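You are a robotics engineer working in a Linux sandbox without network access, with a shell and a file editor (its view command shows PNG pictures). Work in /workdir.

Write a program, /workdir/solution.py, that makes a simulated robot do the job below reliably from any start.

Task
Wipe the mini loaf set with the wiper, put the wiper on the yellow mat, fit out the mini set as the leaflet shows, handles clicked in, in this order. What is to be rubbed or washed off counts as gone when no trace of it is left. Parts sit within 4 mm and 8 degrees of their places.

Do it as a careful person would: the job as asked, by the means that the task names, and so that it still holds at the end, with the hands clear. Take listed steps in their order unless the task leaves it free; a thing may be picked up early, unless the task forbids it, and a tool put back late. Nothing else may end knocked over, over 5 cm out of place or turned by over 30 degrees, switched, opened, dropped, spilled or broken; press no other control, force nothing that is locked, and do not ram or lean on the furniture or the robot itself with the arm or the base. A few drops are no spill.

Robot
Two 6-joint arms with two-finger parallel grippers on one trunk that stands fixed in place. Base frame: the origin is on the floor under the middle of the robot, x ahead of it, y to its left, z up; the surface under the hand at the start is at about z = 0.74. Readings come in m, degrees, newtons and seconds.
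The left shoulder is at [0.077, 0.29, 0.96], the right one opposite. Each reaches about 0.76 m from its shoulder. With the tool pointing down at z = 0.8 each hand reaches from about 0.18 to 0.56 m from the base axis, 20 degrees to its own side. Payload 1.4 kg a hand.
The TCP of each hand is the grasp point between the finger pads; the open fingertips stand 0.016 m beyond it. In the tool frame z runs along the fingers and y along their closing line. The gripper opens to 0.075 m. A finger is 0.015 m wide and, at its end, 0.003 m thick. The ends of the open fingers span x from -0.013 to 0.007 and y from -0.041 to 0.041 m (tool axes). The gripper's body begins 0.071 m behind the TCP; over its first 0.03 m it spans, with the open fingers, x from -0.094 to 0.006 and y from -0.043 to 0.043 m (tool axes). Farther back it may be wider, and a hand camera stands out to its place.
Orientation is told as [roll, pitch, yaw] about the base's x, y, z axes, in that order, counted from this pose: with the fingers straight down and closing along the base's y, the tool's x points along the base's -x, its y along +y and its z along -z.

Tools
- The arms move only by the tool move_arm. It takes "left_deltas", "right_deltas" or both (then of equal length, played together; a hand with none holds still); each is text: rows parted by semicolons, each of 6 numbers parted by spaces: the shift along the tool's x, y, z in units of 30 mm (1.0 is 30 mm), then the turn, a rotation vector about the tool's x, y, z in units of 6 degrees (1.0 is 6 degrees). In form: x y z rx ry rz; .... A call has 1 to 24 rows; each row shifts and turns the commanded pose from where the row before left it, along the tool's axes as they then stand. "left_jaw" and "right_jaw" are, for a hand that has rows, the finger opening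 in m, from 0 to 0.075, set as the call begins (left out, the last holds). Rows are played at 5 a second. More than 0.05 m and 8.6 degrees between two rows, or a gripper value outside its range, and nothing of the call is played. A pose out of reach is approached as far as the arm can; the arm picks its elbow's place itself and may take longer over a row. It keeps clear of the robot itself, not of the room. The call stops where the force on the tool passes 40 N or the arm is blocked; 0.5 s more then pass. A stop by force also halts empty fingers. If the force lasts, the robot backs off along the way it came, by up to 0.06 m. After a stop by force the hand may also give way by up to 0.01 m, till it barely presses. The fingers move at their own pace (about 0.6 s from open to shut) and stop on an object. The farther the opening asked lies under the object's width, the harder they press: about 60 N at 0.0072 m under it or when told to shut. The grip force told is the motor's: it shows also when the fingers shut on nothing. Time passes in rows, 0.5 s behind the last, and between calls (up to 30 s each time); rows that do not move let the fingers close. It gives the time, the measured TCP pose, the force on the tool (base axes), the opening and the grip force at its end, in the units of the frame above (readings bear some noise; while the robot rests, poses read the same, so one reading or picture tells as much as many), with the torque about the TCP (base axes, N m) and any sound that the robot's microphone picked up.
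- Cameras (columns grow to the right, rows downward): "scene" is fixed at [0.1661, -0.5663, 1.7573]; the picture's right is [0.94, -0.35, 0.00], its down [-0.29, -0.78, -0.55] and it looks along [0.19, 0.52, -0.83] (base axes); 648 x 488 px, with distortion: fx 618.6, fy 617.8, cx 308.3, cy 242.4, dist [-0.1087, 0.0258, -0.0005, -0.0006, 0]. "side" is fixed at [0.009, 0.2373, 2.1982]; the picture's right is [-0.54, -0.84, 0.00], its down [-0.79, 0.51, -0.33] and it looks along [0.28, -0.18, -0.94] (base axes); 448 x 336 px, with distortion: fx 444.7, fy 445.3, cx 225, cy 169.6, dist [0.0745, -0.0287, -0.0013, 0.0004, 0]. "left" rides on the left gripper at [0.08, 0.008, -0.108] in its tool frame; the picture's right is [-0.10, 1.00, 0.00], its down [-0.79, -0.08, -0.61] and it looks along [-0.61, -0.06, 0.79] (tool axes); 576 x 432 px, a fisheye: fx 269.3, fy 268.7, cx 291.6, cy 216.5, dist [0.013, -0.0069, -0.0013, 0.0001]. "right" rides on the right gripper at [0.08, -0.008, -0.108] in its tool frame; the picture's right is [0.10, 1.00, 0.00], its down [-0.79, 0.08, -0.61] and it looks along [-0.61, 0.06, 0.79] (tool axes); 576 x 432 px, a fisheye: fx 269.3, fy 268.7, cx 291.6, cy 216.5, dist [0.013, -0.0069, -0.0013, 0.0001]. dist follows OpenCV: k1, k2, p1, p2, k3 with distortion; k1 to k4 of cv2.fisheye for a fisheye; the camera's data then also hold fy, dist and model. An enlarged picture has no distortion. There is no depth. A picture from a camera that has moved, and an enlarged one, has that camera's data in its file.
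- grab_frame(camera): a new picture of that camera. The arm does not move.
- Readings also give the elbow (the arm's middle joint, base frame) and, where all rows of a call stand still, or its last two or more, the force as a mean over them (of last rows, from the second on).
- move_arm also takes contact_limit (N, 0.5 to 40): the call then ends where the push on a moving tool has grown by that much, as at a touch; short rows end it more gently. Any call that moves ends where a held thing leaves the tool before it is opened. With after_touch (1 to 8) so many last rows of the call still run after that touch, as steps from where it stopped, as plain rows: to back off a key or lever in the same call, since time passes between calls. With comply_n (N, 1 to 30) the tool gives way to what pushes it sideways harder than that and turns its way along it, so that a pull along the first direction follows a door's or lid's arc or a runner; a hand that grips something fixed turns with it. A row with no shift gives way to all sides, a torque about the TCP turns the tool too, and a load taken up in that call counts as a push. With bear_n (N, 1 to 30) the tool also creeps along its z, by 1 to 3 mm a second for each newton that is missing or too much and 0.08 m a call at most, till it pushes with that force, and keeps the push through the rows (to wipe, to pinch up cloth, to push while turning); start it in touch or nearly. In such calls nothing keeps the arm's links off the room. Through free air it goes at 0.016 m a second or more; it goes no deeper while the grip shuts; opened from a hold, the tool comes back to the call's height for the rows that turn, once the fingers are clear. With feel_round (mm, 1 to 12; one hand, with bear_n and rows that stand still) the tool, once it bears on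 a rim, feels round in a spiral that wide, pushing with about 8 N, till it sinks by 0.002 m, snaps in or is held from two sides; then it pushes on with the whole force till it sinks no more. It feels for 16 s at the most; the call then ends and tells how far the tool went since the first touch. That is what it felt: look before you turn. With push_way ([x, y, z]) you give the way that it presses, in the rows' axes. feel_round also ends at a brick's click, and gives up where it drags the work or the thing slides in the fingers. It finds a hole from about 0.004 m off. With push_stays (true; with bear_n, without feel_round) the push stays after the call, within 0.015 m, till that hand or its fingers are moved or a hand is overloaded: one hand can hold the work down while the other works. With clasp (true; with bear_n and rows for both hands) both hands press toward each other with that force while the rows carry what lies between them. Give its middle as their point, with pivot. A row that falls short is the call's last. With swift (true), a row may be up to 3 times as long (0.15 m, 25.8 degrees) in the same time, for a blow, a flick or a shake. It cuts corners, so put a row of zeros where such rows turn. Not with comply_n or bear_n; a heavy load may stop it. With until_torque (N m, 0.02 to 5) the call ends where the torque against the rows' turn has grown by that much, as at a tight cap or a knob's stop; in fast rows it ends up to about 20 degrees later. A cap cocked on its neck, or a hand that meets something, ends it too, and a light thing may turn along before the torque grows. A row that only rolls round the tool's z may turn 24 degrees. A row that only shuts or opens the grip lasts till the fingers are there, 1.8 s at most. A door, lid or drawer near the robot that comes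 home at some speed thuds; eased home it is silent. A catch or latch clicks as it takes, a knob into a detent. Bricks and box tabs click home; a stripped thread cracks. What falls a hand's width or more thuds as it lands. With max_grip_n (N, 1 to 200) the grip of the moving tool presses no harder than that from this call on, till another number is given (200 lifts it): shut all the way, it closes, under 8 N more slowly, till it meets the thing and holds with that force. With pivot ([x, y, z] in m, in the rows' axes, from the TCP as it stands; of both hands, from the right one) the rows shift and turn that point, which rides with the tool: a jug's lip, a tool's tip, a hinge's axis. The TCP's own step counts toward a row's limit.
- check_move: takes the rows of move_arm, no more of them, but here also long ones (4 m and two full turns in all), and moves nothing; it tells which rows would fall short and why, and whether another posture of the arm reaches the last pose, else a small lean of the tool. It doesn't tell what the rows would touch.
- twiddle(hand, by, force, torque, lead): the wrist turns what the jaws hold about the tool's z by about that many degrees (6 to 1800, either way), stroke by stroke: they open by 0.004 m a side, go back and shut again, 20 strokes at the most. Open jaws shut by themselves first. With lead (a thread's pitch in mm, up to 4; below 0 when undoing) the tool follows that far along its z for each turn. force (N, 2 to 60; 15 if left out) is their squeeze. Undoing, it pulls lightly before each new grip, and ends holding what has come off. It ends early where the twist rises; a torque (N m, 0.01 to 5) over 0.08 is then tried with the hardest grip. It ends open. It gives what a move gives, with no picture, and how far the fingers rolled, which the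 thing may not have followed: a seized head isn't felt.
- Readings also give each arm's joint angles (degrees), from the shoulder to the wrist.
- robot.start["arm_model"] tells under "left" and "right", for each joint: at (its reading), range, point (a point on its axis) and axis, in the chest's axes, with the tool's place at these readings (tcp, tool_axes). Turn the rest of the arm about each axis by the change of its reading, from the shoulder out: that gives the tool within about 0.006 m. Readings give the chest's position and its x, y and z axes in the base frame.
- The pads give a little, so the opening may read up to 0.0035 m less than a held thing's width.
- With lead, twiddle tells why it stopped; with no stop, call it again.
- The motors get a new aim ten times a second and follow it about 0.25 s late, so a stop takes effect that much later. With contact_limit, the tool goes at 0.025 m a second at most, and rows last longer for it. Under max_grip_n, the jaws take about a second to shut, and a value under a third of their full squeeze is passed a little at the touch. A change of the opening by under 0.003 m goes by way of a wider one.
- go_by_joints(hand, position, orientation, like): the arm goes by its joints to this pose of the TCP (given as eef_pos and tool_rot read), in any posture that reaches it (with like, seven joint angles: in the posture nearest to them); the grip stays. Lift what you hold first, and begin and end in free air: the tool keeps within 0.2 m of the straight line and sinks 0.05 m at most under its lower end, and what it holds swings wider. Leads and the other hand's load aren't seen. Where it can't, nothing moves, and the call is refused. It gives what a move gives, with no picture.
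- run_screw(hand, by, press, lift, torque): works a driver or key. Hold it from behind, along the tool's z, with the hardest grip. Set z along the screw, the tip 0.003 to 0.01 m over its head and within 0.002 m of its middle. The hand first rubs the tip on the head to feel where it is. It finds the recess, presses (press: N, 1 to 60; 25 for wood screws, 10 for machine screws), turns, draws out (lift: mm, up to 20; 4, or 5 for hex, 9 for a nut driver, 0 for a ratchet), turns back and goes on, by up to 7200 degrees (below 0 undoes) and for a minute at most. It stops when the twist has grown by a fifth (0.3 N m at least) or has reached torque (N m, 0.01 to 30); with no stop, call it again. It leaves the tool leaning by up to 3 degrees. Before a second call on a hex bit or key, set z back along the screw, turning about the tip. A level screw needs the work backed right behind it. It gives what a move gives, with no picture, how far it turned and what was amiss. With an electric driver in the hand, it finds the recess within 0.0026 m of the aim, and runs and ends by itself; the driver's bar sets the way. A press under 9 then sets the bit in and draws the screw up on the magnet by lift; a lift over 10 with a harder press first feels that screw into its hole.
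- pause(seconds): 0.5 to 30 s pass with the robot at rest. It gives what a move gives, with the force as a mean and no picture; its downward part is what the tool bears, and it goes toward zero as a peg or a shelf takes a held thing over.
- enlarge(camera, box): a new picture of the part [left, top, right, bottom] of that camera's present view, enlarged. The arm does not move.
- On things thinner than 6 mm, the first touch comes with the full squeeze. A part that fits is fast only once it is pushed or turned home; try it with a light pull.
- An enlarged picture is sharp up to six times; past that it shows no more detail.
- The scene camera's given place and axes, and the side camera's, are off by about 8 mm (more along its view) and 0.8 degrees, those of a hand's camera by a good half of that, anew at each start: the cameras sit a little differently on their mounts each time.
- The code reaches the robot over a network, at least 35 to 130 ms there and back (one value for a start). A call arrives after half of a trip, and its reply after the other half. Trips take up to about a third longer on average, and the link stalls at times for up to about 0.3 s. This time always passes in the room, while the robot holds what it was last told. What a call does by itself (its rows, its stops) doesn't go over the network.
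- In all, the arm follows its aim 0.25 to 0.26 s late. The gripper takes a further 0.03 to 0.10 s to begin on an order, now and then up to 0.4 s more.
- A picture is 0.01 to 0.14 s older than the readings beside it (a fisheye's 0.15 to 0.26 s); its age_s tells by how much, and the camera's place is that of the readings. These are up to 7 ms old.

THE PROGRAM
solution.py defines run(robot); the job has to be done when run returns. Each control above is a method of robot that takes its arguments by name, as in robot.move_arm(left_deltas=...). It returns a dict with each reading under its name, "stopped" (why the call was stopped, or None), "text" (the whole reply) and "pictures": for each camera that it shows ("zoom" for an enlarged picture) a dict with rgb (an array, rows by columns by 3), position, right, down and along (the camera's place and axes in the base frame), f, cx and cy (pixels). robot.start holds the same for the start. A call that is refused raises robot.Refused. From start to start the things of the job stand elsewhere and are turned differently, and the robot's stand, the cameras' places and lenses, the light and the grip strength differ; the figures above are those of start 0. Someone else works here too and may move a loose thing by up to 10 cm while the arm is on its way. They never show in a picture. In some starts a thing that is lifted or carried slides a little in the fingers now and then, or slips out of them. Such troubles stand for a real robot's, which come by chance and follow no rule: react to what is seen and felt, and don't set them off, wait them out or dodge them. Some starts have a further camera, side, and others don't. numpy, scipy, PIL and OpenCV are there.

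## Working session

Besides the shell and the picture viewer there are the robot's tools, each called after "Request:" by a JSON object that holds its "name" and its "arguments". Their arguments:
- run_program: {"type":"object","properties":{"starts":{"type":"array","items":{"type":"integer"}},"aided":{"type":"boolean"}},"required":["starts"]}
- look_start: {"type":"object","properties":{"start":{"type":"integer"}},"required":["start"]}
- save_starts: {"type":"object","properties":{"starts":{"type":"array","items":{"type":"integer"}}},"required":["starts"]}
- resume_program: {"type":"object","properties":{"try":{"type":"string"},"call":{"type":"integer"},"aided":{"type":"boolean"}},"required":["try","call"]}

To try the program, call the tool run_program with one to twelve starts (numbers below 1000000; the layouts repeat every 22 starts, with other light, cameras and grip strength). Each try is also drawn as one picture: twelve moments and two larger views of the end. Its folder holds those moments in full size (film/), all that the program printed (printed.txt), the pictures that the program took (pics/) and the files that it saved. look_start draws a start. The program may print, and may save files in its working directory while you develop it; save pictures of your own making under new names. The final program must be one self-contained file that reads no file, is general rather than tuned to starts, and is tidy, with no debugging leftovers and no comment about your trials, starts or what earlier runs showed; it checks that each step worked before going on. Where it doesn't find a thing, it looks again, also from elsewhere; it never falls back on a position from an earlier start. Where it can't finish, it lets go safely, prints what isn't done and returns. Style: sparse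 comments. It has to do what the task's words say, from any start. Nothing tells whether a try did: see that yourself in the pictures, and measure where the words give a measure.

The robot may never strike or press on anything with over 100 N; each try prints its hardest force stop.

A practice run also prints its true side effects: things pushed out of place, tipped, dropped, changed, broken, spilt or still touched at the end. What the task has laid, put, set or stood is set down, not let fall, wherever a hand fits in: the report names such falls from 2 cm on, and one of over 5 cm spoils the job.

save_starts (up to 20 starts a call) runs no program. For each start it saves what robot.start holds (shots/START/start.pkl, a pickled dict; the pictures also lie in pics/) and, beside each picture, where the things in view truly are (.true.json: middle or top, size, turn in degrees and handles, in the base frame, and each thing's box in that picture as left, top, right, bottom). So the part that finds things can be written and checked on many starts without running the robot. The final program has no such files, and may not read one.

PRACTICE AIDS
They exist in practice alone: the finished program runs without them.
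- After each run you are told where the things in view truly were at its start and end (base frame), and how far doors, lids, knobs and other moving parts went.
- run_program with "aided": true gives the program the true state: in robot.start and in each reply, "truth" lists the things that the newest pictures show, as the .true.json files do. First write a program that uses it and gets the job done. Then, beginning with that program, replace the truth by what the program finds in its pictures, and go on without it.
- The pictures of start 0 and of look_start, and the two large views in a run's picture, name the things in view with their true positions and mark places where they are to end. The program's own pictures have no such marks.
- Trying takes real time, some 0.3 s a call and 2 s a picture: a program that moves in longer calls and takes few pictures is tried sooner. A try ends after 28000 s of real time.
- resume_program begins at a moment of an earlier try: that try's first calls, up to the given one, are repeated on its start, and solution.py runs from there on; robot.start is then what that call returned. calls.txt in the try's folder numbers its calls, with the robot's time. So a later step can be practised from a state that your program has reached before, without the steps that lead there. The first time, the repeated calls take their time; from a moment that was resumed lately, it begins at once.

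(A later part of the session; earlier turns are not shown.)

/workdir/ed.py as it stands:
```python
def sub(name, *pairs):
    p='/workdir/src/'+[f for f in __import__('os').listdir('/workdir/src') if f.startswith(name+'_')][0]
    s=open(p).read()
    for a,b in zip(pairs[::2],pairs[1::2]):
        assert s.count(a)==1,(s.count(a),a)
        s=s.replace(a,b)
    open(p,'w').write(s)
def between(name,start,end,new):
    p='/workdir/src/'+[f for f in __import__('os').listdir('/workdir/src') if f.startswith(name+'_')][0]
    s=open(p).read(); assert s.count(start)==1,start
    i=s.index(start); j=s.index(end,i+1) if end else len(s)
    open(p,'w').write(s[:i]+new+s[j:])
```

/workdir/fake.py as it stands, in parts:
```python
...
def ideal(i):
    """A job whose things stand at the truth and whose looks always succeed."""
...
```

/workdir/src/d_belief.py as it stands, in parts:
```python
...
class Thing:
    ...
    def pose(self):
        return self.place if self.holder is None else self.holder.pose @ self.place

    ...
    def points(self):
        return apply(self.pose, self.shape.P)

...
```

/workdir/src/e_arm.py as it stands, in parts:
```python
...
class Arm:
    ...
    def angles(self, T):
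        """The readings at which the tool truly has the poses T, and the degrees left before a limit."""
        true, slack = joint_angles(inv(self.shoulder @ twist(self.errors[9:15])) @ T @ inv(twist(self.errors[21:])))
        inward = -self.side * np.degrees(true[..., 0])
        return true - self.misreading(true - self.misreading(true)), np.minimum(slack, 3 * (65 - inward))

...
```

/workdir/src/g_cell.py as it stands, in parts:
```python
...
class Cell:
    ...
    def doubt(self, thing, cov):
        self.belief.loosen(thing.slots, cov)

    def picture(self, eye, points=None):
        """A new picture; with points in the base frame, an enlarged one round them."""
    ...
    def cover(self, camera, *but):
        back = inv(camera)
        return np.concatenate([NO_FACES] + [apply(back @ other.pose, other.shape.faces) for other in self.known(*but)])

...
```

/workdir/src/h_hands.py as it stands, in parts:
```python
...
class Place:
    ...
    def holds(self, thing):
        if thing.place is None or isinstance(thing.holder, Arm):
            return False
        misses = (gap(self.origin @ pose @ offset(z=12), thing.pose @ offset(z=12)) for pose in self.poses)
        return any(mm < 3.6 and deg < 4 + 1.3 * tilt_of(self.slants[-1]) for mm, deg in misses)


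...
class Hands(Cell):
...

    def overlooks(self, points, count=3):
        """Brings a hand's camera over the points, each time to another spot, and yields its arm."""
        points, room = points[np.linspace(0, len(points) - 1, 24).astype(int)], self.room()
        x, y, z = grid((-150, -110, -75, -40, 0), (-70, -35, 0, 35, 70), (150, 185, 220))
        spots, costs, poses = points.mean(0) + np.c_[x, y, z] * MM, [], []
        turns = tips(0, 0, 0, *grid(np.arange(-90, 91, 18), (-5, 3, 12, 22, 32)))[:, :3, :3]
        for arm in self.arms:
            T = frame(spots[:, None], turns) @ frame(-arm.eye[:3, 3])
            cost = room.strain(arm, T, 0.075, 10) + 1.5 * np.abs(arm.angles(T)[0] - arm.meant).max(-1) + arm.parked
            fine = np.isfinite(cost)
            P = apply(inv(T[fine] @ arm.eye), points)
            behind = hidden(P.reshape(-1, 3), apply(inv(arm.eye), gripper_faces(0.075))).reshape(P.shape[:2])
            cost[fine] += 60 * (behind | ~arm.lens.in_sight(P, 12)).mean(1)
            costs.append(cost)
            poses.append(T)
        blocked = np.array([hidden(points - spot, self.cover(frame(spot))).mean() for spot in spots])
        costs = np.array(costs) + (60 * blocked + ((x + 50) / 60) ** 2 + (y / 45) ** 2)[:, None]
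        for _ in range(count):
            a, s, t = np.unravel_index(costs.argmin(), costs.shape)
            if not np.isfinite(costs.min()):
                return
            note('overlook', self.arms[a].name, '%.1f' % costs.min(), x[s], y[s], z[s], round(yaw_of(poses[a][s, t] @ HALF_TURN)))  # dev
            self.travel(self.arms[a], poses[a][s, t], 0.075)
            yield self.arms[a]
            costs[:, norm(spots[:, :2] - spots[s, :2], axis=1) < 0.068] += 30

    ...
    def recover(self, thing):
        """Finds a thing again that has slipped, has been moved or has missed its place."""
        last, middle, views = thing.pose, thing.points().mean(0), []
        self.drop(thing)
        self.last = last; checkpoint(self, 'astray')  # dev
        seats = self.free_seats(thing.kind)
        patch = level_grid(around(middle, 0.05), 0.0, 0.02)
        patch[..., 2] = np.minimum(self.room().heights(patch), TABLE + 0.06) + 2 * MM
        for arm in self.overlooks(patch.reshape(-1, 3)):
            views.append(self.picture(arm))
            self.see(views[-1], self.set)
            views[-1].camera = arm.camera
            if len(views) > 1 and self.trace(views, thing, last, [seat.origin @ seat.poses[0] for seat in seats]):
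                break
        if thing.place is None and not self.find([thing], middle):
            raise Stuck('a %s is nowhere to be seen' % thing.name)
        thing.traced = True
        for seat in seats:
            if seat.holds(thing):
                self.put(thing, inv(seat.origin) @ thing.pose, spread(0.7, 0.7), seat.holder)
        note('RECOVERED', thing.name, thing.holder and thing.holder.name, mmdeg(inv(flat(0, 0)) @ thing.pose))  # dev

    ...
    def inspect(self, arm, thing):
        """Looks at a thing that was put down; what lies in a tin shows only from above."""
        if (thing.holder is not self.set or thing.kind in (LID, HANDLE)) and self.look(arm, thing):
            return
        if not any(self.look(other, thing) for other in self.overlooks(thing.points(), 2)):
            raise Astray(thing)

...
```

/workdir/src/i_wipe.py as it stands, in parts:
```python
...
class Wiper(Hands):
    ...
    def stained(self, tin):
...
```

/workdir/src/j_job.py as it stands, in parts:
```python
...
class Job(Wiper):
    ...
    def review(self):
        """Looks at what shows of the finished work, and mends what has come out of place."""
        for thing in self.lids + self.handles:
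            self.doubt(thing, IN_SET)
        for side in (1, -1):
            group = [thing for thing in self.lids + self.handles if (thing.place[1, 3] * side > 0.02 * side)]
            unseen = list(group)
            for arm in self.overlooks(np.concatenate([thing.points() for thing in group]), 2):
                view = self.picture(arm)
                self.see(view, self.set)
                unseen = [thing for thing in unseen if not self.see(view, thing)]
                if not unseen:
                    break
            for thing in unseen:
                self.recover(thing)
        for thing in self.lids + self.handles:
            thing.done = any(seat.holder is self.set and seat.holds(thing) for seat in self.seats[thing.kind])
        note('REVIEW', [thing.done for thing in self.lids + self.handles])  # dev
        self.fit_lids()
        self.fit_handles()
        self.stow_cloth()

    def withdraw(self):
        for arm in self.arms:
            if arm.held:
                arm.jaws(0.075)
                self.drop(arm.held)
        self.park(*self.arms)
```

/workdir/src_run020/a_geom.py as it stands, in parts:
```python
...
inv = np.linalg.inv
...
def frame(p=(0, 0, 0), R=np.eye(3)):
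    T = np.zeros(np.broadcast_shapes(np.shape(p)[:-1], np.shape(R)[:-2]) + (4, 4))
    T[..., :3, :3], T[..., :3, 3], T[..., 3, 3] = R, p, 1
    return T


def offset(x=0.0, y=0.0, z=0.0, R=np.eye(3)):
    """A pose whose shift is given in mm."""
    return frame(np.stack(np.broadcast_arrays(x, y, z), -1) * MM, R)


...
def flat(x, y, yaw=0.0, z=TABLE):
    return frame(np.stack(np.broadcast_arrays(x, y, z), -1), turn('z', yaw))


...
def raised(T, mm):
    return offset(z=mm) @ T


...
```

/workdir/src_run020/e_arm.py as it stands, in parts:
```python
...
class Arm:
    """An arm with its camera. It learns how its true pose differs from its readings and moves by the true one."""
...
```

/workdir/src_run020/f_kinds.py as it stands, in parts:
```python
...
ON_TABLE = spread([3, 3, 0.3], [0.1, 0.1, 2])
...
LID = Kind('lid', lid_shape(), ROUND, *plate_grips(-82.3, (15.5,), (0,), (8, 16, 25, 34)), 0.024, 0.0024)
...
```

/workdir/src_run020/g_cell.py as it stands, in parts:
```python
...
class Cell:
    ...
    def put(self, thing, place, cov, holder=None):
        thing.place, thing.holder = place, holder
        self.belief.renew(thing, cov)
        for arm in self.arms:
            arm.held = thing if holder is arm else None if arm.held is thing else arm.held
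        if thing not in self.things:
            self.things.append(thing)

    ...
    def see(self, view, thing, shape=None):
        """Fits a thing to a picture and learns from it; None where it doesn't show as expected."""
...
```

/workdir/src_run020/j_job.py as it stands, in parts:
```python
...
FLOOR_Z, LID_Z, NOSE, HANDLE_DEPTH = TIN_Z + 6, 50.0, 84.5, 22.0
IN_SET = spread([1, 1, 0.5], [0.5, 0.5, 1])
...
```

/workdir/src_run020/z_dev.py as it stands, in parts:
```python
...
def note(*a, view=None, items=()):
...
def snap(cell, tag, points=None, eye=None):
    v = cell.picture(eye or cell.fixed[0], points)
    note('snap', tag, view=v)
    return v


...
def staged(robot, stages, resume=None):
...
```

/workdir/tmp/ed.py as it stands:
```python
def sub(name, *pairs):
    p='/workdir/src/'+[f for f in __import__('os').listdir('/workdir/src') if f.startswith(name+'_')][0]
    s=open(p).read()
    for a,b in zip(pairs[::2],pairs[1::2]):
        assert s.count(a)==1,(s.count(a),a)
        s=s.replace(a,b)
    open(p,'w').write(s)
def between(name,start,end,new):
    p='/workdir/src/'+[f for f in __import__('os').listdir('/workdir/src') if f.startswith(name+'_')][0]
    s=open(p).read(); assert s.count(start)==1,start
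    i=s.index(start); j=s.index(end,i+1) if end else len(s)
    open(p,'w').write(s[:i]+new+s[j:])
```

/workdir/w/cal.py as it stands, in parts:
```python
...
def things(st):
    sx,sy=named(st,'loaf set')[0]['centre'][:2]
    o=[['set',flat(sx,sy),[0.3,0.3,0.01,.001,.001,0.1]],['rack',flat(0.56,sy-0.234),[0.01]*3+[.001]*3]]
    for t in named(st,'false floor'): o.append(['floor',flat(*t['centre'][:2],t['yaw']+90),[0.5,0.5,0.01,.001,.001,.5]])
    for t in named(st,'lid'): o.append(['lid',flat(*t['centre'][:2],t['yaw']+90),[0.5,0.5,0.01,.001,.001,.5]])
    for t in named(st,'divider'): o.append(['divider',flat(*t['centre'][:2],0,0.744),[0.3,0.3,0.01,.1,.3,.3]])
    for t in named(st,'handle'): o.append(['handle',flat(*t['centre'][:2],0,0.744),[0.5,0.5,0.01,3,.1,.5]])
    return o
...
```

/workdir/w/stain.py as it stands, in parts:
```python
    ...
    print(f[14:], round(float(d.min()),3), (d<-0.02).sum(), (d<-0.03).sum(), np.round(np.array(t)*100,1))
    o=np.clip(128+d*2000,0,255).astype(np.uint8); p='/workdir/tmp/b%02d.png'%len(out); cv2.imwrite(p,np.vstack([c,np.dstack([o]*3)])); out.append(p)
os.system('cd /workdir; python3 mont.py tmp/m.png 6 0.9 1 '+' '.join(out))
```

```bash
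cd /workdir; cat > tmp/e.py <<'EOF'
from ed import *
sub('h', '''    def overlooks(self, points, count=3):
        """Brings a hand's camera over the points, each time to another spot, and yields its arm."""''','''    def overlooks(self, points, count, *own):
        """Brings a hand's camera over points, which may be a thing's own, each time to another spot; yields its arm."""''',
"self.cover(frame(spot))", "self.cover(frame(spot), *own)",
"self.overlooks(patch.reshape(-1, 3))", "self.overlooks(patch.reshape(-1, 3), 3)",
"self.overlooks(thing.points(), 2)", "self.overlooks(thing.points(), 2, thing)")
between('j', "        for thing in self.lids + self.handles:\n            self.doubt(thing, IN_SET)", "        note('REVIEW'", '''        shown = sorted(self.lids + self.handles, key=lambda thing: thing.pose[1, 3])
        for unseen in (shown[:3], shown[3:]):
            for thing in unseen:
                self.doubt(thing, IN_SET)
            for arm in self.overlooks(np.concatenate([thing.points() for thing in unseen]), 2, *unseen):
                view = self.picture(arm)
                self.see(view, self.set)
                unseen = [thing for thing in unseen if not self.see(view, thing)]
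                if not unseen:
                    break
            for thing in unseen:
                self.recover(thing)
        for thing in shown:
            thing.done = any(seat.holder is self.set and seat.holds(thing) for seat in self.seats[thing.kind])
''')
EOF
./py tmp/e.py
cat > w/s4.py <<'EOF'
from fake import *
os.chdir('/workdir/tmp')
job=ideal(int(sys.argv[1]))
del job.slide_lid, job.stained
job.stained(0.0)
play=Arm.play
def clamp(self,path,**k):
    r=play(self,path,**k)
    if self.held and self.held.kind is LID:
        z=(inv(job.set.pose)@self.held.pose@offset(NOSE))[2,3]-0.05
        if z<0 and abs((inv(job.set.pose)@self.held.pose@offset(NOSE))[0,3])<0.1: r=play(self,self.angles(raised(self.pose,-z*1000)[None])[0],free=False)
    return r
Arm.play=clamp
for st in sys.argv[2:]:
    t=time.time()
    getattr(job,st)()
    print('=====',st,time.time()-t)
Arm.play=play
t=time.time()
job.find=lambda things,near:(job.put(things[0],flat(0.4,0.1),ON_TABLE),True)[1]
job.recover(job.floors[0]); print(time.time()-t)
job.withdraw()
EOF
./py w/s4.py 3 fit_floors fit_dividers fit_lids fit_handles review 2>&1 | grep -vE 'travel|lower|press|grip at|shut' | cut -c1-200
```

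```text
0 0s overlook left 2.3 -75 0 220 72
7 7s stain 0.0 1.046 5397 4554
7 7s overlook left 5.2 0 0 220 90
11 9s stain 0.0 0.833 2180 1425
11 9s ROUTE false floor left [0.3, 0.3, 0.3] direct from [352. 152. 740.] 5 tip [ 0.  0. 13.] dir [ 0.   -0.45 -0.89] slant 0 0 to [ 0.  98.   7.5] 0
25 29s overlook left 1.5 -75 35 185 -90
26 31s SITS false floor [0. 0. 0. 0. 0. 0.]
26 31s ROUTE false floor left [1.5, 1.5] direct from [354. -40. 740.] 7 tip [ 0.  0. 13.] dir [ 0.   -0.54 -0.84] slant 0 0 to [0.  0.  7.5] 0
39 48s overlook left 4.3 -110 70 220 -90
40 50s SITS false floor [0. 0. 0. 0. 0. 0.]
40 50s ROUTE false floor right [1.7] direct from [354.  51. 740.] 2 tip [ 0.  0. 13.] dir [ 0.    0.54 -0.84] slant 0 0 to [  0.  -98.    7.5] 0
56 77s overlook right 4.4 -75 0 185 -72
58 84s SITS false floor [0. 0. 0. 0. 0. 0.]
===== fit_floors 2.620840072631836
58 84s ROUTE divider right [11.6, 12.0, 17.3] stand from [ 522. -174.  744.] 0 tip [ 0.  0. 26.] dir [ 0.    0.57 -0.82] slant 0 0 to [  0.  -98.   13.5] 0
78 107s overlook right 13.2 -110 -35 150 36
79 110s ROUTE divider left [3.6] direct from [540.  -38.  753.5] 0 tip [ 0.  0. 26.] dir [ 0.   -0.66 -0.75] slant 3 0 to [ 0.  98.  13.5] 0
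102 141s overlook left 11.7 -75 35 150 -72
103 143s SITS divider [0. 0. 0. 0. 0. 0.]
103 143s ROUTE divider right [6.4, 11.7] direct from [ 560. -174.  744.] 0 tip [ 0.  0. 26.] dir [ 0.    0.66 -0.75] slant 0 3 to [ 0.   0.  13.5] 0
124 172s overlook left 13.9 -75 0 185 72
127 183s SITS divider [0. 0. 0. 0. 0. 0.]
127 183s ROUTE divider right [7.4] direct from [ 598. -174.  744.] 0 tip [ 0.  0. 26.] dir [ 0.    0.66 -0.75] slant 6 0 to [  0.  -98.   13.5] 0
148 211s overlook right 13.2 -110 -35 150 36
149 214s SITS divider [0. 0. 0. 0. 0. 0.]
===== fit_dividers 6.075544595718384
149 214s ROUTE lid left [0.3, inf, inf] direct from [328. 311. 740.] 75 tip [-82.3   0.   15.5] dir [ 0.   -0.28 -0.96] slant 0 0 to [ 0. 98. 50.] 0
162 235s nose [-77.08   5.86   8.37  -4.39   2.64   0.2 ] [0 0 0]
164 237s nose [-72.41   0.78   5.69  -5.35   1.6   -0.43] [0 0 0]
166 240s nose [-70.15  -2.89   5.61  -0.77   1.04  -0.34] [0 0 0]
171 245s nose [-76.28  -2.95   8.89   5.04   2.61  -0.18] [0 0 0]
173 248s nose [-71.75  -2.65   5.78   4.89   1.53   0.45] [0 0 0]
175 251s nose [-69.35  -1.53   5.86  -0.21   1.15   0.34] [0 0 0]
180 256s nose [-78.85   5.68   8.68  -4.4    2.62   0.18] [0 0 0]
182 258s nose [-74.25   0.57   5.77  -5.36   1.59  -0.45] [0 0 0]
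184 261s nose [-72.    -3.13   5.69  -0.79   1.02  -0.35] [0 0 0]
189 266s nose [-73.28  -2.92   8.85   5.04   2.61  -0.17] [0 0 0]
191 269s nose [-68.76  -2.67   5.8    4.89   1.53   0.44] [0 0 0]
193 272s nose [-66.36  -1.55   5.88  -0.21   1.15   0.34] [0 0 0]
198 277s nose [-74.86   5.66   8.64  -4.41   2.62   0.18] [0 0 0]
200 279s nose [-70.25   0.57   5.81  -5.36   1.58  -0.45] [0 0 0]
202 282s nose [-67.99  -3.09   5.73  -0.78   1.02  -0.35] [0 0 0]
211 295s ROUTE lid left [0.3] direct from [328. 311. 740.] 75 tip [-82.3   0.   15.5] dir [ 0.   -0.28 -0.96] slant 0 0 to [ 0. 98. 50.] 0
222 307s nose [-77.08   5.86   8.37  -4.39   2.64   0.2 ] [0 0 0]
224 309s nose [-72.41   0.78   5.68  -5.35   1.6   -0.43] [0 0 0]
226 313s nose [-70.15  -2.9    5.61  -0.77   1.04  -0.34] [0 0 0]
231 318s nose [-76.28  -2.95   8.89   5.04   2.61  -0.18] [0 0 0]
233 320s nose [-71.75  -2.65   5.77   4.89   1.53   0.45] [0 0 0]
235 323s nose [-69.35  -1.54   5.86  -0.21   1.15   0.34] [0 0 0]
240 328s nose [-78.85   5.68   8.69  -4.4    2.62   0.18] [0 0 0]
242 330s nose [-74.25   0.57   5.77  -5.36   1.59  -0.45] [0 0 0]
244 334s nose [-72.    -3.13   5.69  -0.79   1.02  -0.35] [0 0 0]
249 339s nose [-73.28  -2.92   8.85   5.04   2.61  -0.17] [0 0 0]
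251 341s nose [-68.76  -2.67   5.8    4.89   1.53   0.44] [0 0 0]
253 344s nose [-66.37  -1.56   5.88  -0.21   1.15   0.34] [0 0 0]
258 349s nose [-74.86   5.66   8.64  -4.41   2.62   0.18] [0 0 0]
260 351s nose [-70.25   0.57   5.81  -5.36   1.58  -0.45] [0 0 0]
262 355s nose [-67.99  -3.09   5.73  -0.78   1.02  -0.35] [0 0 0]
271 367s ROUTE lid left [0.3] direct from [328. 311. 740.] 75 tip [-82.3   0.   15.5] dir [ 0.   -0.28 -0.96] slant 0 0 to [ 0. 98. 50.] 0
282 380s nose [-77.08   5.86   8.37  -4.39   2.64   0.2 ] [0 0 0]
284 382s nose [-72.41   0.78   5.69  -5.35   1.6   -0.43] [0 0 0]
286 385s nose [-70.15  -2.9    5.61  -0.77   1.04  -0.34] [0 0 0]
291 390s nose [-76.28  -2.95   8.89   5.04   2.61  -0.18] [0 0 0]
293 392s nose [-71.75  -2.65   5.77   4.89   1.53   0.45] [0 0 0]
295 396s nose [-69.35  -1.54   5.86  -0.21   1.15   0.34] [0 0 0]
300 401s nose [-78.85   5.68   8.69  -4.4    2.62   0.18] [0 0 0]
302 403s nose [-74.25   0.57   5.77  -5.36   1.59  -0.45] [0 0 0]
304 406s nose [-72.    -3.13   5.69  -0.79   1.02  -0.35] [0 0 0]
309 411s nose [-73.28  -2.92   8.85   5.04   2.61  -0.17] [0 0 0]
311 414s nose [-68.76  -2.67   5.8    4.89   1.53   0.44] [0 0 0]
313 417s nose [-66.37  -1.56   5.88  -0.21   1.15   0.34] [0 0 0]
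318 422s nose [-74.86   5.66   8.64  -4.41   2.62   0.18] [0 0 0]
320 424s nose [-70.25   0.57   5.81  -5.36   1.58  -0.45] [0 0 0]
322 427s nose [-67.99  -3.09   5.73  -0.78   1.02  -0.35] [0 0 0]
331 440s ROUTE lid left [0.3] direct from [328. 311. 740.] 75 tip [-82.3   0.   15.5] dir [ 0.   -0.28 -0.96] slant 0 0 to [ 0. 98. 50.] 0
342 452s nose [-77.08   5.86   8.37  -4.39   2.64   0.2 ] [0 0 0]
344 454s nose [-72.41   0.78   5.68  -5.35   1.6   -0.43] [0 0 0]
346 458s nose [-70.15  -2.9    5.61  -0.77   1.04  -0.34] [0 0 0]
351 463s nose [-76.28  -2.95   8.89   5.04   2.61  -0.18] [0 0 0]
353 465s nose [-71.75  -2.65   5.77   4.89   1.53   0.45] [0 0 0]
355 468s nose [-69.35  -1.54   5.85  -0.21   1.15   0.34] [0 0 0]
360 473s nose [-78.85   5.68   8.69  -4.4    2.62   0.18] [0 0 0]
362 475s nose [-74.25   0.57   5.77  -5.36   1.59  -0.45] [0 0 0]
364 479s nose [-72.    -3.13   5.69  -0.79   1.02  -0.35] [0 0 0]
369 484s nose [-73.28  -2.92   8.85   5.04   2.61  -0.17] [0 0 0]
371 486s nose [-68.76  -2.67   5.8    4.89   1.53   0.44] [0 0 0]
373 489s nose [-66.36  -1.56   5.88  -0.21   1.15   0.34] [0 0 0]
378 494s nose [-74.86   5.66   8.64  -4.41   2.62   0.18] [0 0 0]
380 496s nose [-70.25   0.57   5.81  -5.36   1.58  -0.45] [0 0 0]
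382 500s nose [-67.99  -3.09   5.73  -0.78   1.02  -0.35] [0 0 0]
391 512s ROUTE lid left [0.3] direct from [328. 311. 740.] 75 tip [-82.3   0.   15.5] dir [ 0.   -0.28 -0.96] slant 0 0 to [ 0. 98. 50.] 0
402 525s nose [-77.08   5.86   8.37  -4.39   2.64   0.2 ] [0 0 0]
404 527s nose [-72.41   0.78   5.69  -5.35   1.6   -0.43] [0 0 0]
406 530s nose [-70.15  -2.9    5.61  -0.77   1.04  -0.34] [0 0 0]
411 535s nose [-76.28  -2.95   8.9    5.04   2.61  -0.18] [0 0 0]
413 537s nose [-71.75  -2.65   5.77   4.89   1.53   0.45] [0 0 0]
415 540s nose [-69.35  -1.54   5.86  -0.21   1.15   0.34] [0 0 0]
420 545s nose [-78.85   5.68   8.69  -4.4    2.62   0.18] [0 0 0]
422 547s nose [-74.25   0.57   5.77  -5.36   1.59  -0.45] [0 0 0]
424 551s nose [-72.    -3.13   5.69  -0.79   1.02  -0.35] [0 0 0]
429 556s nose [-73.28  -2.92   8.85   5.04   2.61  -0.17] [0 0 0]
431 558s nose [-68.76  -2.67   5.8    4.89   1.53   0.44] [0 0 0]
433 561s nose [-66.36  -1.56   5.88  -0.21   1.15   0.34] [0 0 0]
438 566s nose [-74.86   5.66   8.64  -4.41   2.62   0.18] [0 0 0]
440 569s nose [-70.25   0.57   5.81  -5.36   1.58  -0.45] [0 0 0]
442 572s nose [-67.99  -3.09   5.73  -0.78   1.02  -0.35] [0 0 0]
451 584s ROUTE lid left [0.3] direct from [328. 311. 740.] 75 tip [-82.3   0.   15.5] dir [ 0.   -0.28 -0.96] slant 0 0 to [ 0. 98. 50.] 0
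462 597s nose [-77.08   5.86   8.37  -4.39   2.64   0.2 ] [0 0 0]
464 599s nose [-72.41   0.78   5.68  -5.35   1.6   -0.43] [0 0 0]
466 602s nose [-70.15  -2.89   5.61  -0.77   1.04  -0.34] [0 0 0]
471 607s nose [-76.28  -2.95   8.89   5.04   2.61  -0.18] [0 0 0]
473 609s nose [-71.75  -2.65   5.77   4.89   1.53   0.45] [0 0 0]
475 612s nose [-69.35  -1.54   5.86  -0.21   1.15   0.34] [0 0 0]
480 617s nose [-78.85   5.68   8.69  -4.4    2.62   0.18] [0 0 0]
482 619s nose [-74.25   0.57   5.77  -5.36   1.59  -0.45] [0 0 0]
484 623s nose [-72.    -3.13   5.69  -0.79   1.02  -0.35] [0 0 0]
489 628s nose [-73.28  -2.92   8.85   5.04   2.61  -0.17] [0 0 0]
491 630s nose [-68.76  -2.67   5.8    4.89   1.53   0.44] [0 0 0]
493 633s nose [-66.36  -1.56   5.88  -0.21   1.15   0.34] [0 0 0]
498 638s nose [-74.86   5.66   8.64  -4.41   2.62   0.18] [0 0 0]
500 641s nose [-70.25   0.57   5.81  -5.36   1.58  -0.45] [0 0 0]
502 644s nose [-67.99  -3.09   5.73  -0.78   1.02  -0.35] [0 0 0]
511 656s ROUTE lid left [0.3] direct from [328. 311. 740.] 75 tip [-82.3   0.   15.5] dir [ 0.   -0.28 -0.96] slant 0 0 to [ 0. 98. 50.] 0
522 669s nose [-77.08   5.86   8.37  -4.39   2.64   0.2 ] [0 0 0]
524 671s nose [-72.41   0.78   5.69  -5.35   1.6   -0.43] [0 0 0]
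526 674s nose [-70.15  -2.89   5.61  -0.77   1.03  -0.34] [0 0 0]
531 679s nose [-76.28  -2.95   8.89   5.04   2.61  -0.18] [0 0 0]
533 682s nose [-71.75  -2.65   5.77   4.89   1.53   0.45] [0 0 0]
535 685s nose [-69.35  -1.54   5.86  -0.21   1.15   0.34] [0 0 0]
540 690s nose [-78.85   5.68   8.68  -4.4    2.62   0.18] [0 0 0]
542 692s nose [-74.25   0.57   5.77  -5.36   1.59  -0.45] [0 0 0]
544 695s nose [-72.    -3.13   5.69  -0.79   1.02  -0.35] [0 0 0]
549 701s nose [-73.28  -2.92   8.85   5.04   2.61  -0.17] [0 0 0]
551 703s nose [-68.76  -2.67   5.8    4.89   1.53   0.44] [0 0 0]
553 706s nose [-66.36  -1.56   5.88  -0.21   1.15   0.34] [0 0 0]
558 711s nose [-74.86   5.66   8.64  -4.41   2.62   0.18] [0 0 0]
560 713s nose [-70.25   0.57   5.81  -5.36   1.58  -0.45] [0 0 0]
562 716s nose [-67.99  -3.09   5.73  -0.78   1.02  -0.35] [0 0 0]
571 729s ROUTE lid left [0.3] direct from [328. 311. 740.] 75 tip [-82.3   0.   15.5] dir [ 0.   -0.28 -0.96] slant 0 0 to [ 0. 98. 50.] 0
582 741s nose [-77.08   5.86   8.37  -4.39   2.64   0.2 ] [0 0 0]
584 743s nose [-72.41   0.78   5.68  -5.35   1.6   -0.43] [0 0 0]
586 747s nose [-70.15  -2.89   5.6   -0.77   1.04  -0.34] [0 0 0]
591 752s nose [-76.28  -2.95   8.89   5.04   2.61  -0.18] [0 0 0]
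593 754s nose [-71.75  -2.65   5.77   4.89   1.53   0.45] [0 0 0]
595 757s nose [-69.35  -1.54   5.86  -0.21   1.15   0.34] [0 0 0]
600 762s nose [-78.85   5.68   8.68  -4.4    2.62   0.18] [0 0 0]
602 764s nose [-74.25   0.57   5.77  -5.36   1.59  -0.45] [0 0 0]
604 768s nose [-72.    -3.13   5.69  -0.79   1.02  -0.35] [0 0 0]
609 773s nose [-73.28  -2.92   8.85   5.04   2.61  -0.17] [0 0 0]
611 775s nose [-68.76  -2.67   5.8    4.89   1.53   0.44] [0 0 0]
613 778s nose [-66.36  -1.56   5.88  -0.21   1.15   0.34] [0 0 0]
618 783s nose [-74.86   5.66   8.64  -4.41   2.62   0.18] [0 0 0]
620 785s nose [-70.25   0.57   5.81  -5.36   1.58  -0.45] [0 0 0]
622 789s nose [-67.99  -3.09   5.73  -0.78   1.02  -0.35] [0 0 0]
631 801s ROUTE lid left [0.3] direct from [328. 311. 740.] 75 tip [-82.3   0.   15.5] dir [ 0.   -0.28 -0.96] slant 0 0 to [ 0. 98. 50.] 0
642 814s nose [-77.08   5.86   8.37  -4.39   2.64   0.2 ] [0 0 0]
644 816s nose [-72.41   0.78   5.69  -5.35   1.6   -0.43] [0 0 0]
646 819s nose [-70.15  -2.89   5.61  -0.77   1.03  -0.34] [0 0 0]
651 824s nose [-76.28  -2.95   8.9    5.04   2.61  -0.18] [0 0 0]
653 826s nose [-71.75  -2.65   5.77   4.89   1.53   0.45] [0 0 0]
655 830s nose [-69.35  -1.54   5.86  -0.21   1.15   0.34] [0 0 0]
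660 835s nose [-78.85   5.68   8.69  -4.4    2.62   0.18] [0 0 0]
662 837s nose [-74.25   0.57   5.77  -5.36   1.59  -0.45] [0 0 0]
664 840s nose [-72.    -3.13   5.69  -0.79   1.02  -0.35] [0 0 0]
669 845s nose [-73.28  -2.92   8.85   5.04   2.61  -0.17] [0 0 0]
671 848s nose [-68.76  -2.67   5.8    4.89   1.53   0.44] [0 0 0]
673 851s nose [-66.36  -1.56   5.88  -0.21   1.15   0.34] [0 0 0]
678 856s nose [-74.86   5.66   8.64  -4.41   2.62   0.18] [0 0 0]
680 858s nose [-70.25   0.57   5.81  -5.36   1.58  -0.45] [0 0 0]
682 861s nose [-67.99  -3.09   5.73  -0.78   1.02  -0.35] [0 0 0]
691 874s ROUTE lid left [0.3] direct from [328. 311. 740.] 75 tip [-82.3   0.   15.5] dir [ 0.   -0.28 -0.96] slant 0 0 to [ 0. 98. 50.] 0
702 886s nose [-77.08   5.86   8.37  -4.39   2.64   0.2 ] [0 0 0]
704 888s nose [-72.41   0.78   5.69  -5.35   1.6   -0.43] [0 0 0]
706 892s nose [-70.15  -2.89   5.61  -0.77   1.03  -0.34] [0 0 0]
711 897s nose [-76.28  -2.95   8.9    5.04   2.61  -0.18] [0 0 0]
713 899s nose [-71.75  -2.65   5.77   4.89   1.53   0.45] [0 0 0]
715 902s nose [-69.35  -1.54   5.86  -0.21   1.15   0.34] [0 0 0]
720 907s nose [-78.85   5.68   8.68  -4.4    2.62   0.18] [0 0 0]
722 909s nose [-74.25   0.57   5.77  -5.36   1.59  -0.45] [0 0 0]
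724 913s nose [-72.    -3.13   5.69  -0.79   1.02  -0.35] [0 0 0]
729 918s nose [-73.28  -2.92   8.85   5.04   2.61  -0.17] [0 0 0]
731 920s nose [-68.76  -2.67   5.8    4.89   1.53   0.44] [0 0 0]
733 923s nose [-66.36  -1.56   5.88  -0.21   1.15   0.34] [0 0 0]
738 928s nose [-74.86   5.66   8.64  -4.41   2.62   0.18] [0 0 0]
740 931s nose [-70.25   0.57   5.81  -5.36   1.58  -0.45] [0 0 0]
742 934s nose [-67.99  -3.09   5.73  -0.78   1.02  -0.35] [0 0 0]
751 946s ROUTE lid left [0.3] direct from [328. 311. 740.] 75 tip [-82.3   0.   15.5] dir [ 0.   -0.28 -0.96] slant 0 0 to [ 0. 98. 50.] 0
762 959s nose [-77.08   5.86   8.37  -4.39   2.64   0.2 ] [0 0 0]
764 961s nose [-72.41   0.78   5.69  -5.35   1.6   -0.43] [0 0 0]
766 964s nose [-70.15  -2.89   5.61  -0.77   1.03  -0.34] [0 0 0]
771 969s nose [-76.28  -2.95   8.9    5.04   2.61  -0.18] [0 0 0]
773 971s nose [-71.75  -2.65   5.77   4.89   1.53   0.45] [0 0 0]
775 975s nose [-69.35  -1.54   5.86  -0.21   1.15   0.34] [0 0 0]
780 979s nose [-78.85   5.68   8.69  -4.4    2.62   0.18] [0 0 0]
782 982s nose [-74.25   0.57   5.77  -5.36   1.59  -0.45] [0 0 0]
784 985s nose [-72.    -3.13   5.69  -0.79   1.02  -0.35] [0 0 0]
789 990s nose [-73.28  -2.92   8.85   5.04   2.61  -0.17] [0 0 0]
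791 992s nose [-68.76  -2.67   5.8    4.89   1.53   0.44] [0 0 0]
793 995s nose [-66.36  -1.56   5.88  -0.21   1.15   0.34] [0 0 0]
798 1000s nose [-74.86   5.66   8.64  -4.41   2.62   0.18] [0 0 0]
800 1002s nose [-70.25   0.57   5.81  -5.36   1.58  -0.45] [0 0 0]
802 1006s nose [-67.99  -3.09   5.73  -0.78   1.02  -0.35] [0 0 0]
811 1018s ROUTE lid left [0.3] direct from [328. 311. 740.] 75 tip [-82.3   0.   15.5] dir [ 0.   -0.28 -0.96] slant 0 0 to [ 0. 98. 50.] 0
822 1030s nose [-77.08   5.86   8.37  -4.39   2.64   0.2 ] [0 0 0]
824 1033s nose [-72.41   0.78   5.69  -5.35   1.6   -0.43] [0 0 0]
826 1036s nose [-70.15  -2.89   5.61  -0.77   1.03  -0.34] [0 0 0]
831 1041s nose [-76.28  -2.95   8.9    5.04   2.61  -0.18] [0 0 0]
833 1043s nose [-71.75  -2.65   5.77   4.89   1.53   0.45] [0 0 0]
835 1046s nose [-69.35  -1.54   5.85  -0.21   1.15   0.34] [0 0 0]
840 1051s nose [-78.85   5.68   8.69  -4.4    2.62   0.18] [0 0 0]
842 1054s nose [-74.25   0.58   5.77  -5.36   1.59  -0.45] [0 0 0]
844 1057s nose [-72.    -3.13   5.69  -0.79   1.02  -0.35] [0 0 0]
849 1062s nose [-73.28  -2.92   8.85   5.04   2.61  -0.17] [0 0 0]
851 1064s nose [-68.76  -2.67   5.8    4.89   1.53   0.44] [0 0 0]
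853 1068s nose [-66.36  -1.56   5.88  -0.21   1.15   0.34] [0 0 0]
858 1073s nose [-74.86   5.66   8.64  -4.41   2.62   0.18] [0 0 0]
860 1075s nose [-70.25   0.57   5.81  -5.36   1.58  -0.45] [0 0 0]
862 1078s nose [-67.99  -3.09   5.73  -0.78   1.02  -0.35] [0 0 0]
871 1091s ROUTE lid left [0.3] direct from [328. 311. 740.] 75 tip [-82.3   0.   15.5] dir [ 0.   -0.28 -0.96] slant 0 0 to [ 0. 98. 50.] 0
882 1103s nose [-77.08   5.86   8.37  -4.39   2.64   0.2 ] [0 0 0]
884 1105s nose [-72.41   0.78   5.69  -5.35   1.6   -0.43] [0 0 0]
886 1109s nose [-70.15  -2.89   5.61  -0.77   1.03  -0.34] [0 0 0]
891 1114s nose [-76.28  -2.95   8.9    5.04   2.61  -0.18] [0 0 0]
893 1116s nose [-71.75  -2.65   5.77   4.89   1.53   0.45] [0 0 0]
895 1119s nose [-69.35  -1.54   5.86  -0.21   1.15   0.34] [0 0 0]
900 1124s nose [-78.85   5.68   8.69  -4.4    2.62   0.18] [0 0 0]
902 1126s nose [-74.25   0.58   5.77  -5.36   1.59  -0.45] [0 0 0]
904 1130s nose [-72.    -3.13   5.69  -0.79   1.02  -0.35] [0 0 0]
909 1135s nose [-73.28  -2.92   8.85   5.04   2.61  -0.17] [0 0 0]
911 1137s nose [-68.76  -2.67   5.8    4.89   1.53   0.44] [0 0 0]
913 1140s nose [-66.36  -1.56   5.88  -0.21   1.15   0.34] [0 0 0]
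918 1145s nose [-74.86   5.66   8.64  -4.41   2.62   0.18] [0 0 0]
920 1147s nose [-70.25   0.57   5.81  -5.36   1.58  -0.45] [0 0 0]
922 1151s nose [-67.99  -3.09   5.73  -0.78   1.02  -0.35] [0 0 0]
931 1163s ROUTE lid left [0.3] direct from [328. 311. 740.] 75 tip [-82.3   0.   15.5] dir [ 0.   -0.28 -0.96] slant 0 0 to [ 0. 98. 50.] 0
942 1175s nose [-77.08   5.86   8.37  -4.39   2.64   0.2 ] [0 0 0]
944 1178s nose [-72.41   0.78   5.69  -5.35   1.6   -0.43] [0 0 0]
946 1181s nose [-70.15  -2.89   5.6   -0.77   1.03  -0.34] [0 0 0]
951 1186s nose [-76.28  -2.95   8.9    5.04   2.61  -0.18] [0 0 0]
953 1188s nose [-71.75  -2.65   5.77   4.89   1.53   0.45] [0 0 0]
955 1191s nose [-69.34  -1.54   5.86  -0.21   1.15   0.34] [0 0 0]
960 1196s nose [-78.85   5.68   8.69  -4.4    2.62   0.18] [0 0 0]
962 1198s nose [-74.25   0.57   5.77  -5.36   1.59  -0.45] [0 0 0]
964 1202s nose [-72.    -3.13   5.69  -0.79   1.02  -0.35] [0 0 0]
969 1207s nose [-73.28  -2.92   8.85   5.04   2.61  -0.17] [0 0 0]
971 1209s nose [-68.76  -2.67   5.8    4.89   1.53   0.44] [0 0 0]
973 1212s nose [-66.36  -1.56   5.88  -0.21   1.15   0.34] [0 0 0]
978 1217s nose [-74.86   5.66   8.64  -4.41   2.62   0.18] [0 0 0]
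980 1219s nose [-70.25   0.57   5.81  -5.36   1.58  -0.45] [0 0 0]
982 1223s nose [-67.99  -3.09   5.73  -0.78   1.02  -0.35] [0 0 0]
Traceback (most recent call last):
  File "/workdir/w/s4.py", line 16, in <module>
    getattr(job,st)()
    ~~~~~~~~~~~~~~~^^
  File "/workdir/src/j_job.py", line 208, in fit_lids
    self.fit_all(self.lids, [Place(self.set, offset(0, tin, LID_Z)[None], way) for tin in TINS], [], self.slide_lid)
    ~~~~~~~~~~~~^^^^^^^^^^^^^^^^^^^^^^^^^^^^^^^^^^^^^^^^^^^^^^^^^^^^^^^^^^^^^^^^^^^^^^^^^^^^^^^^^^^^^^^^^^^^^^^^^^^^
  File "/workdir/src/j_job.py", line 194, in fit_all
    self.fit(things, goal, insert)
    ~~~~~~~~^^^^^^^^^^^^^^^^^^^^^^
  File "/workdir/src/j_job.py", line 188, in fit
    raise Stuck('a %s does not go to its place' % things[0].name)
dev.Stuck: a lid does not go to its place
```

```bash
cd /workdir; cat > w/s4.py <<'EOF'
from fake import *
os.chdir('/workdir/tmp')
job=ideal(int(sys.argv[1]))
for st in sys.argv[2:]:
    t=time.time()
    getattr(job,st)()
    print('=====',st,time.time()-t)
t=time.time()
job.find=lambda things,near:(job.put(things[0],flat(0.4,0.1),ON_TABLE),True)[1]
job.recover(job.lids[0]); print(time.time()-t)
job.withdraw()
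EOF
./py w/s4.py 3 fit_floors fit_dividers fit_lids fit_handles review 2>&1 | grep -vE 'travel|lower|press|grip at|shut' | sed -n '/= fit_handles/,$p' | grep -v ' trace' | cut -c1-200 | head -30
cat > w/r1.py <<'EOF'


def run(robot):
    staged(robot, ['survey', 'wipe', 'fit_floors', 'fit_dividers', 'fit_lids', 'fit_handles', 'review', 'withdraw', lambda job: snap(job, 'end', job.set.points())])
EOF
./mk w/r1.py
```

```text
===== fit_handles 0.6170499324798584
239 358s overlook right 8.7 -150 0 150 -18
242 361s overlook left 12.1 -40 -35 185 90
246 370s REVIEW [True, True, True, True, True]
249 375s on mat 1.0 [ 385. -218.  750.] 1
===== review 0.7908139228820801
249 375s overlook left 13.6 -75 0 220 72
252 379s overlook left 13.7 0 -35 220 90
255 382s overlook left 25.7 -150 0 220 54
258 384s RECOVERED lid None [400. 100.   0.   0.   0.   0.]
62.46254587173462
2149 solution.py
```

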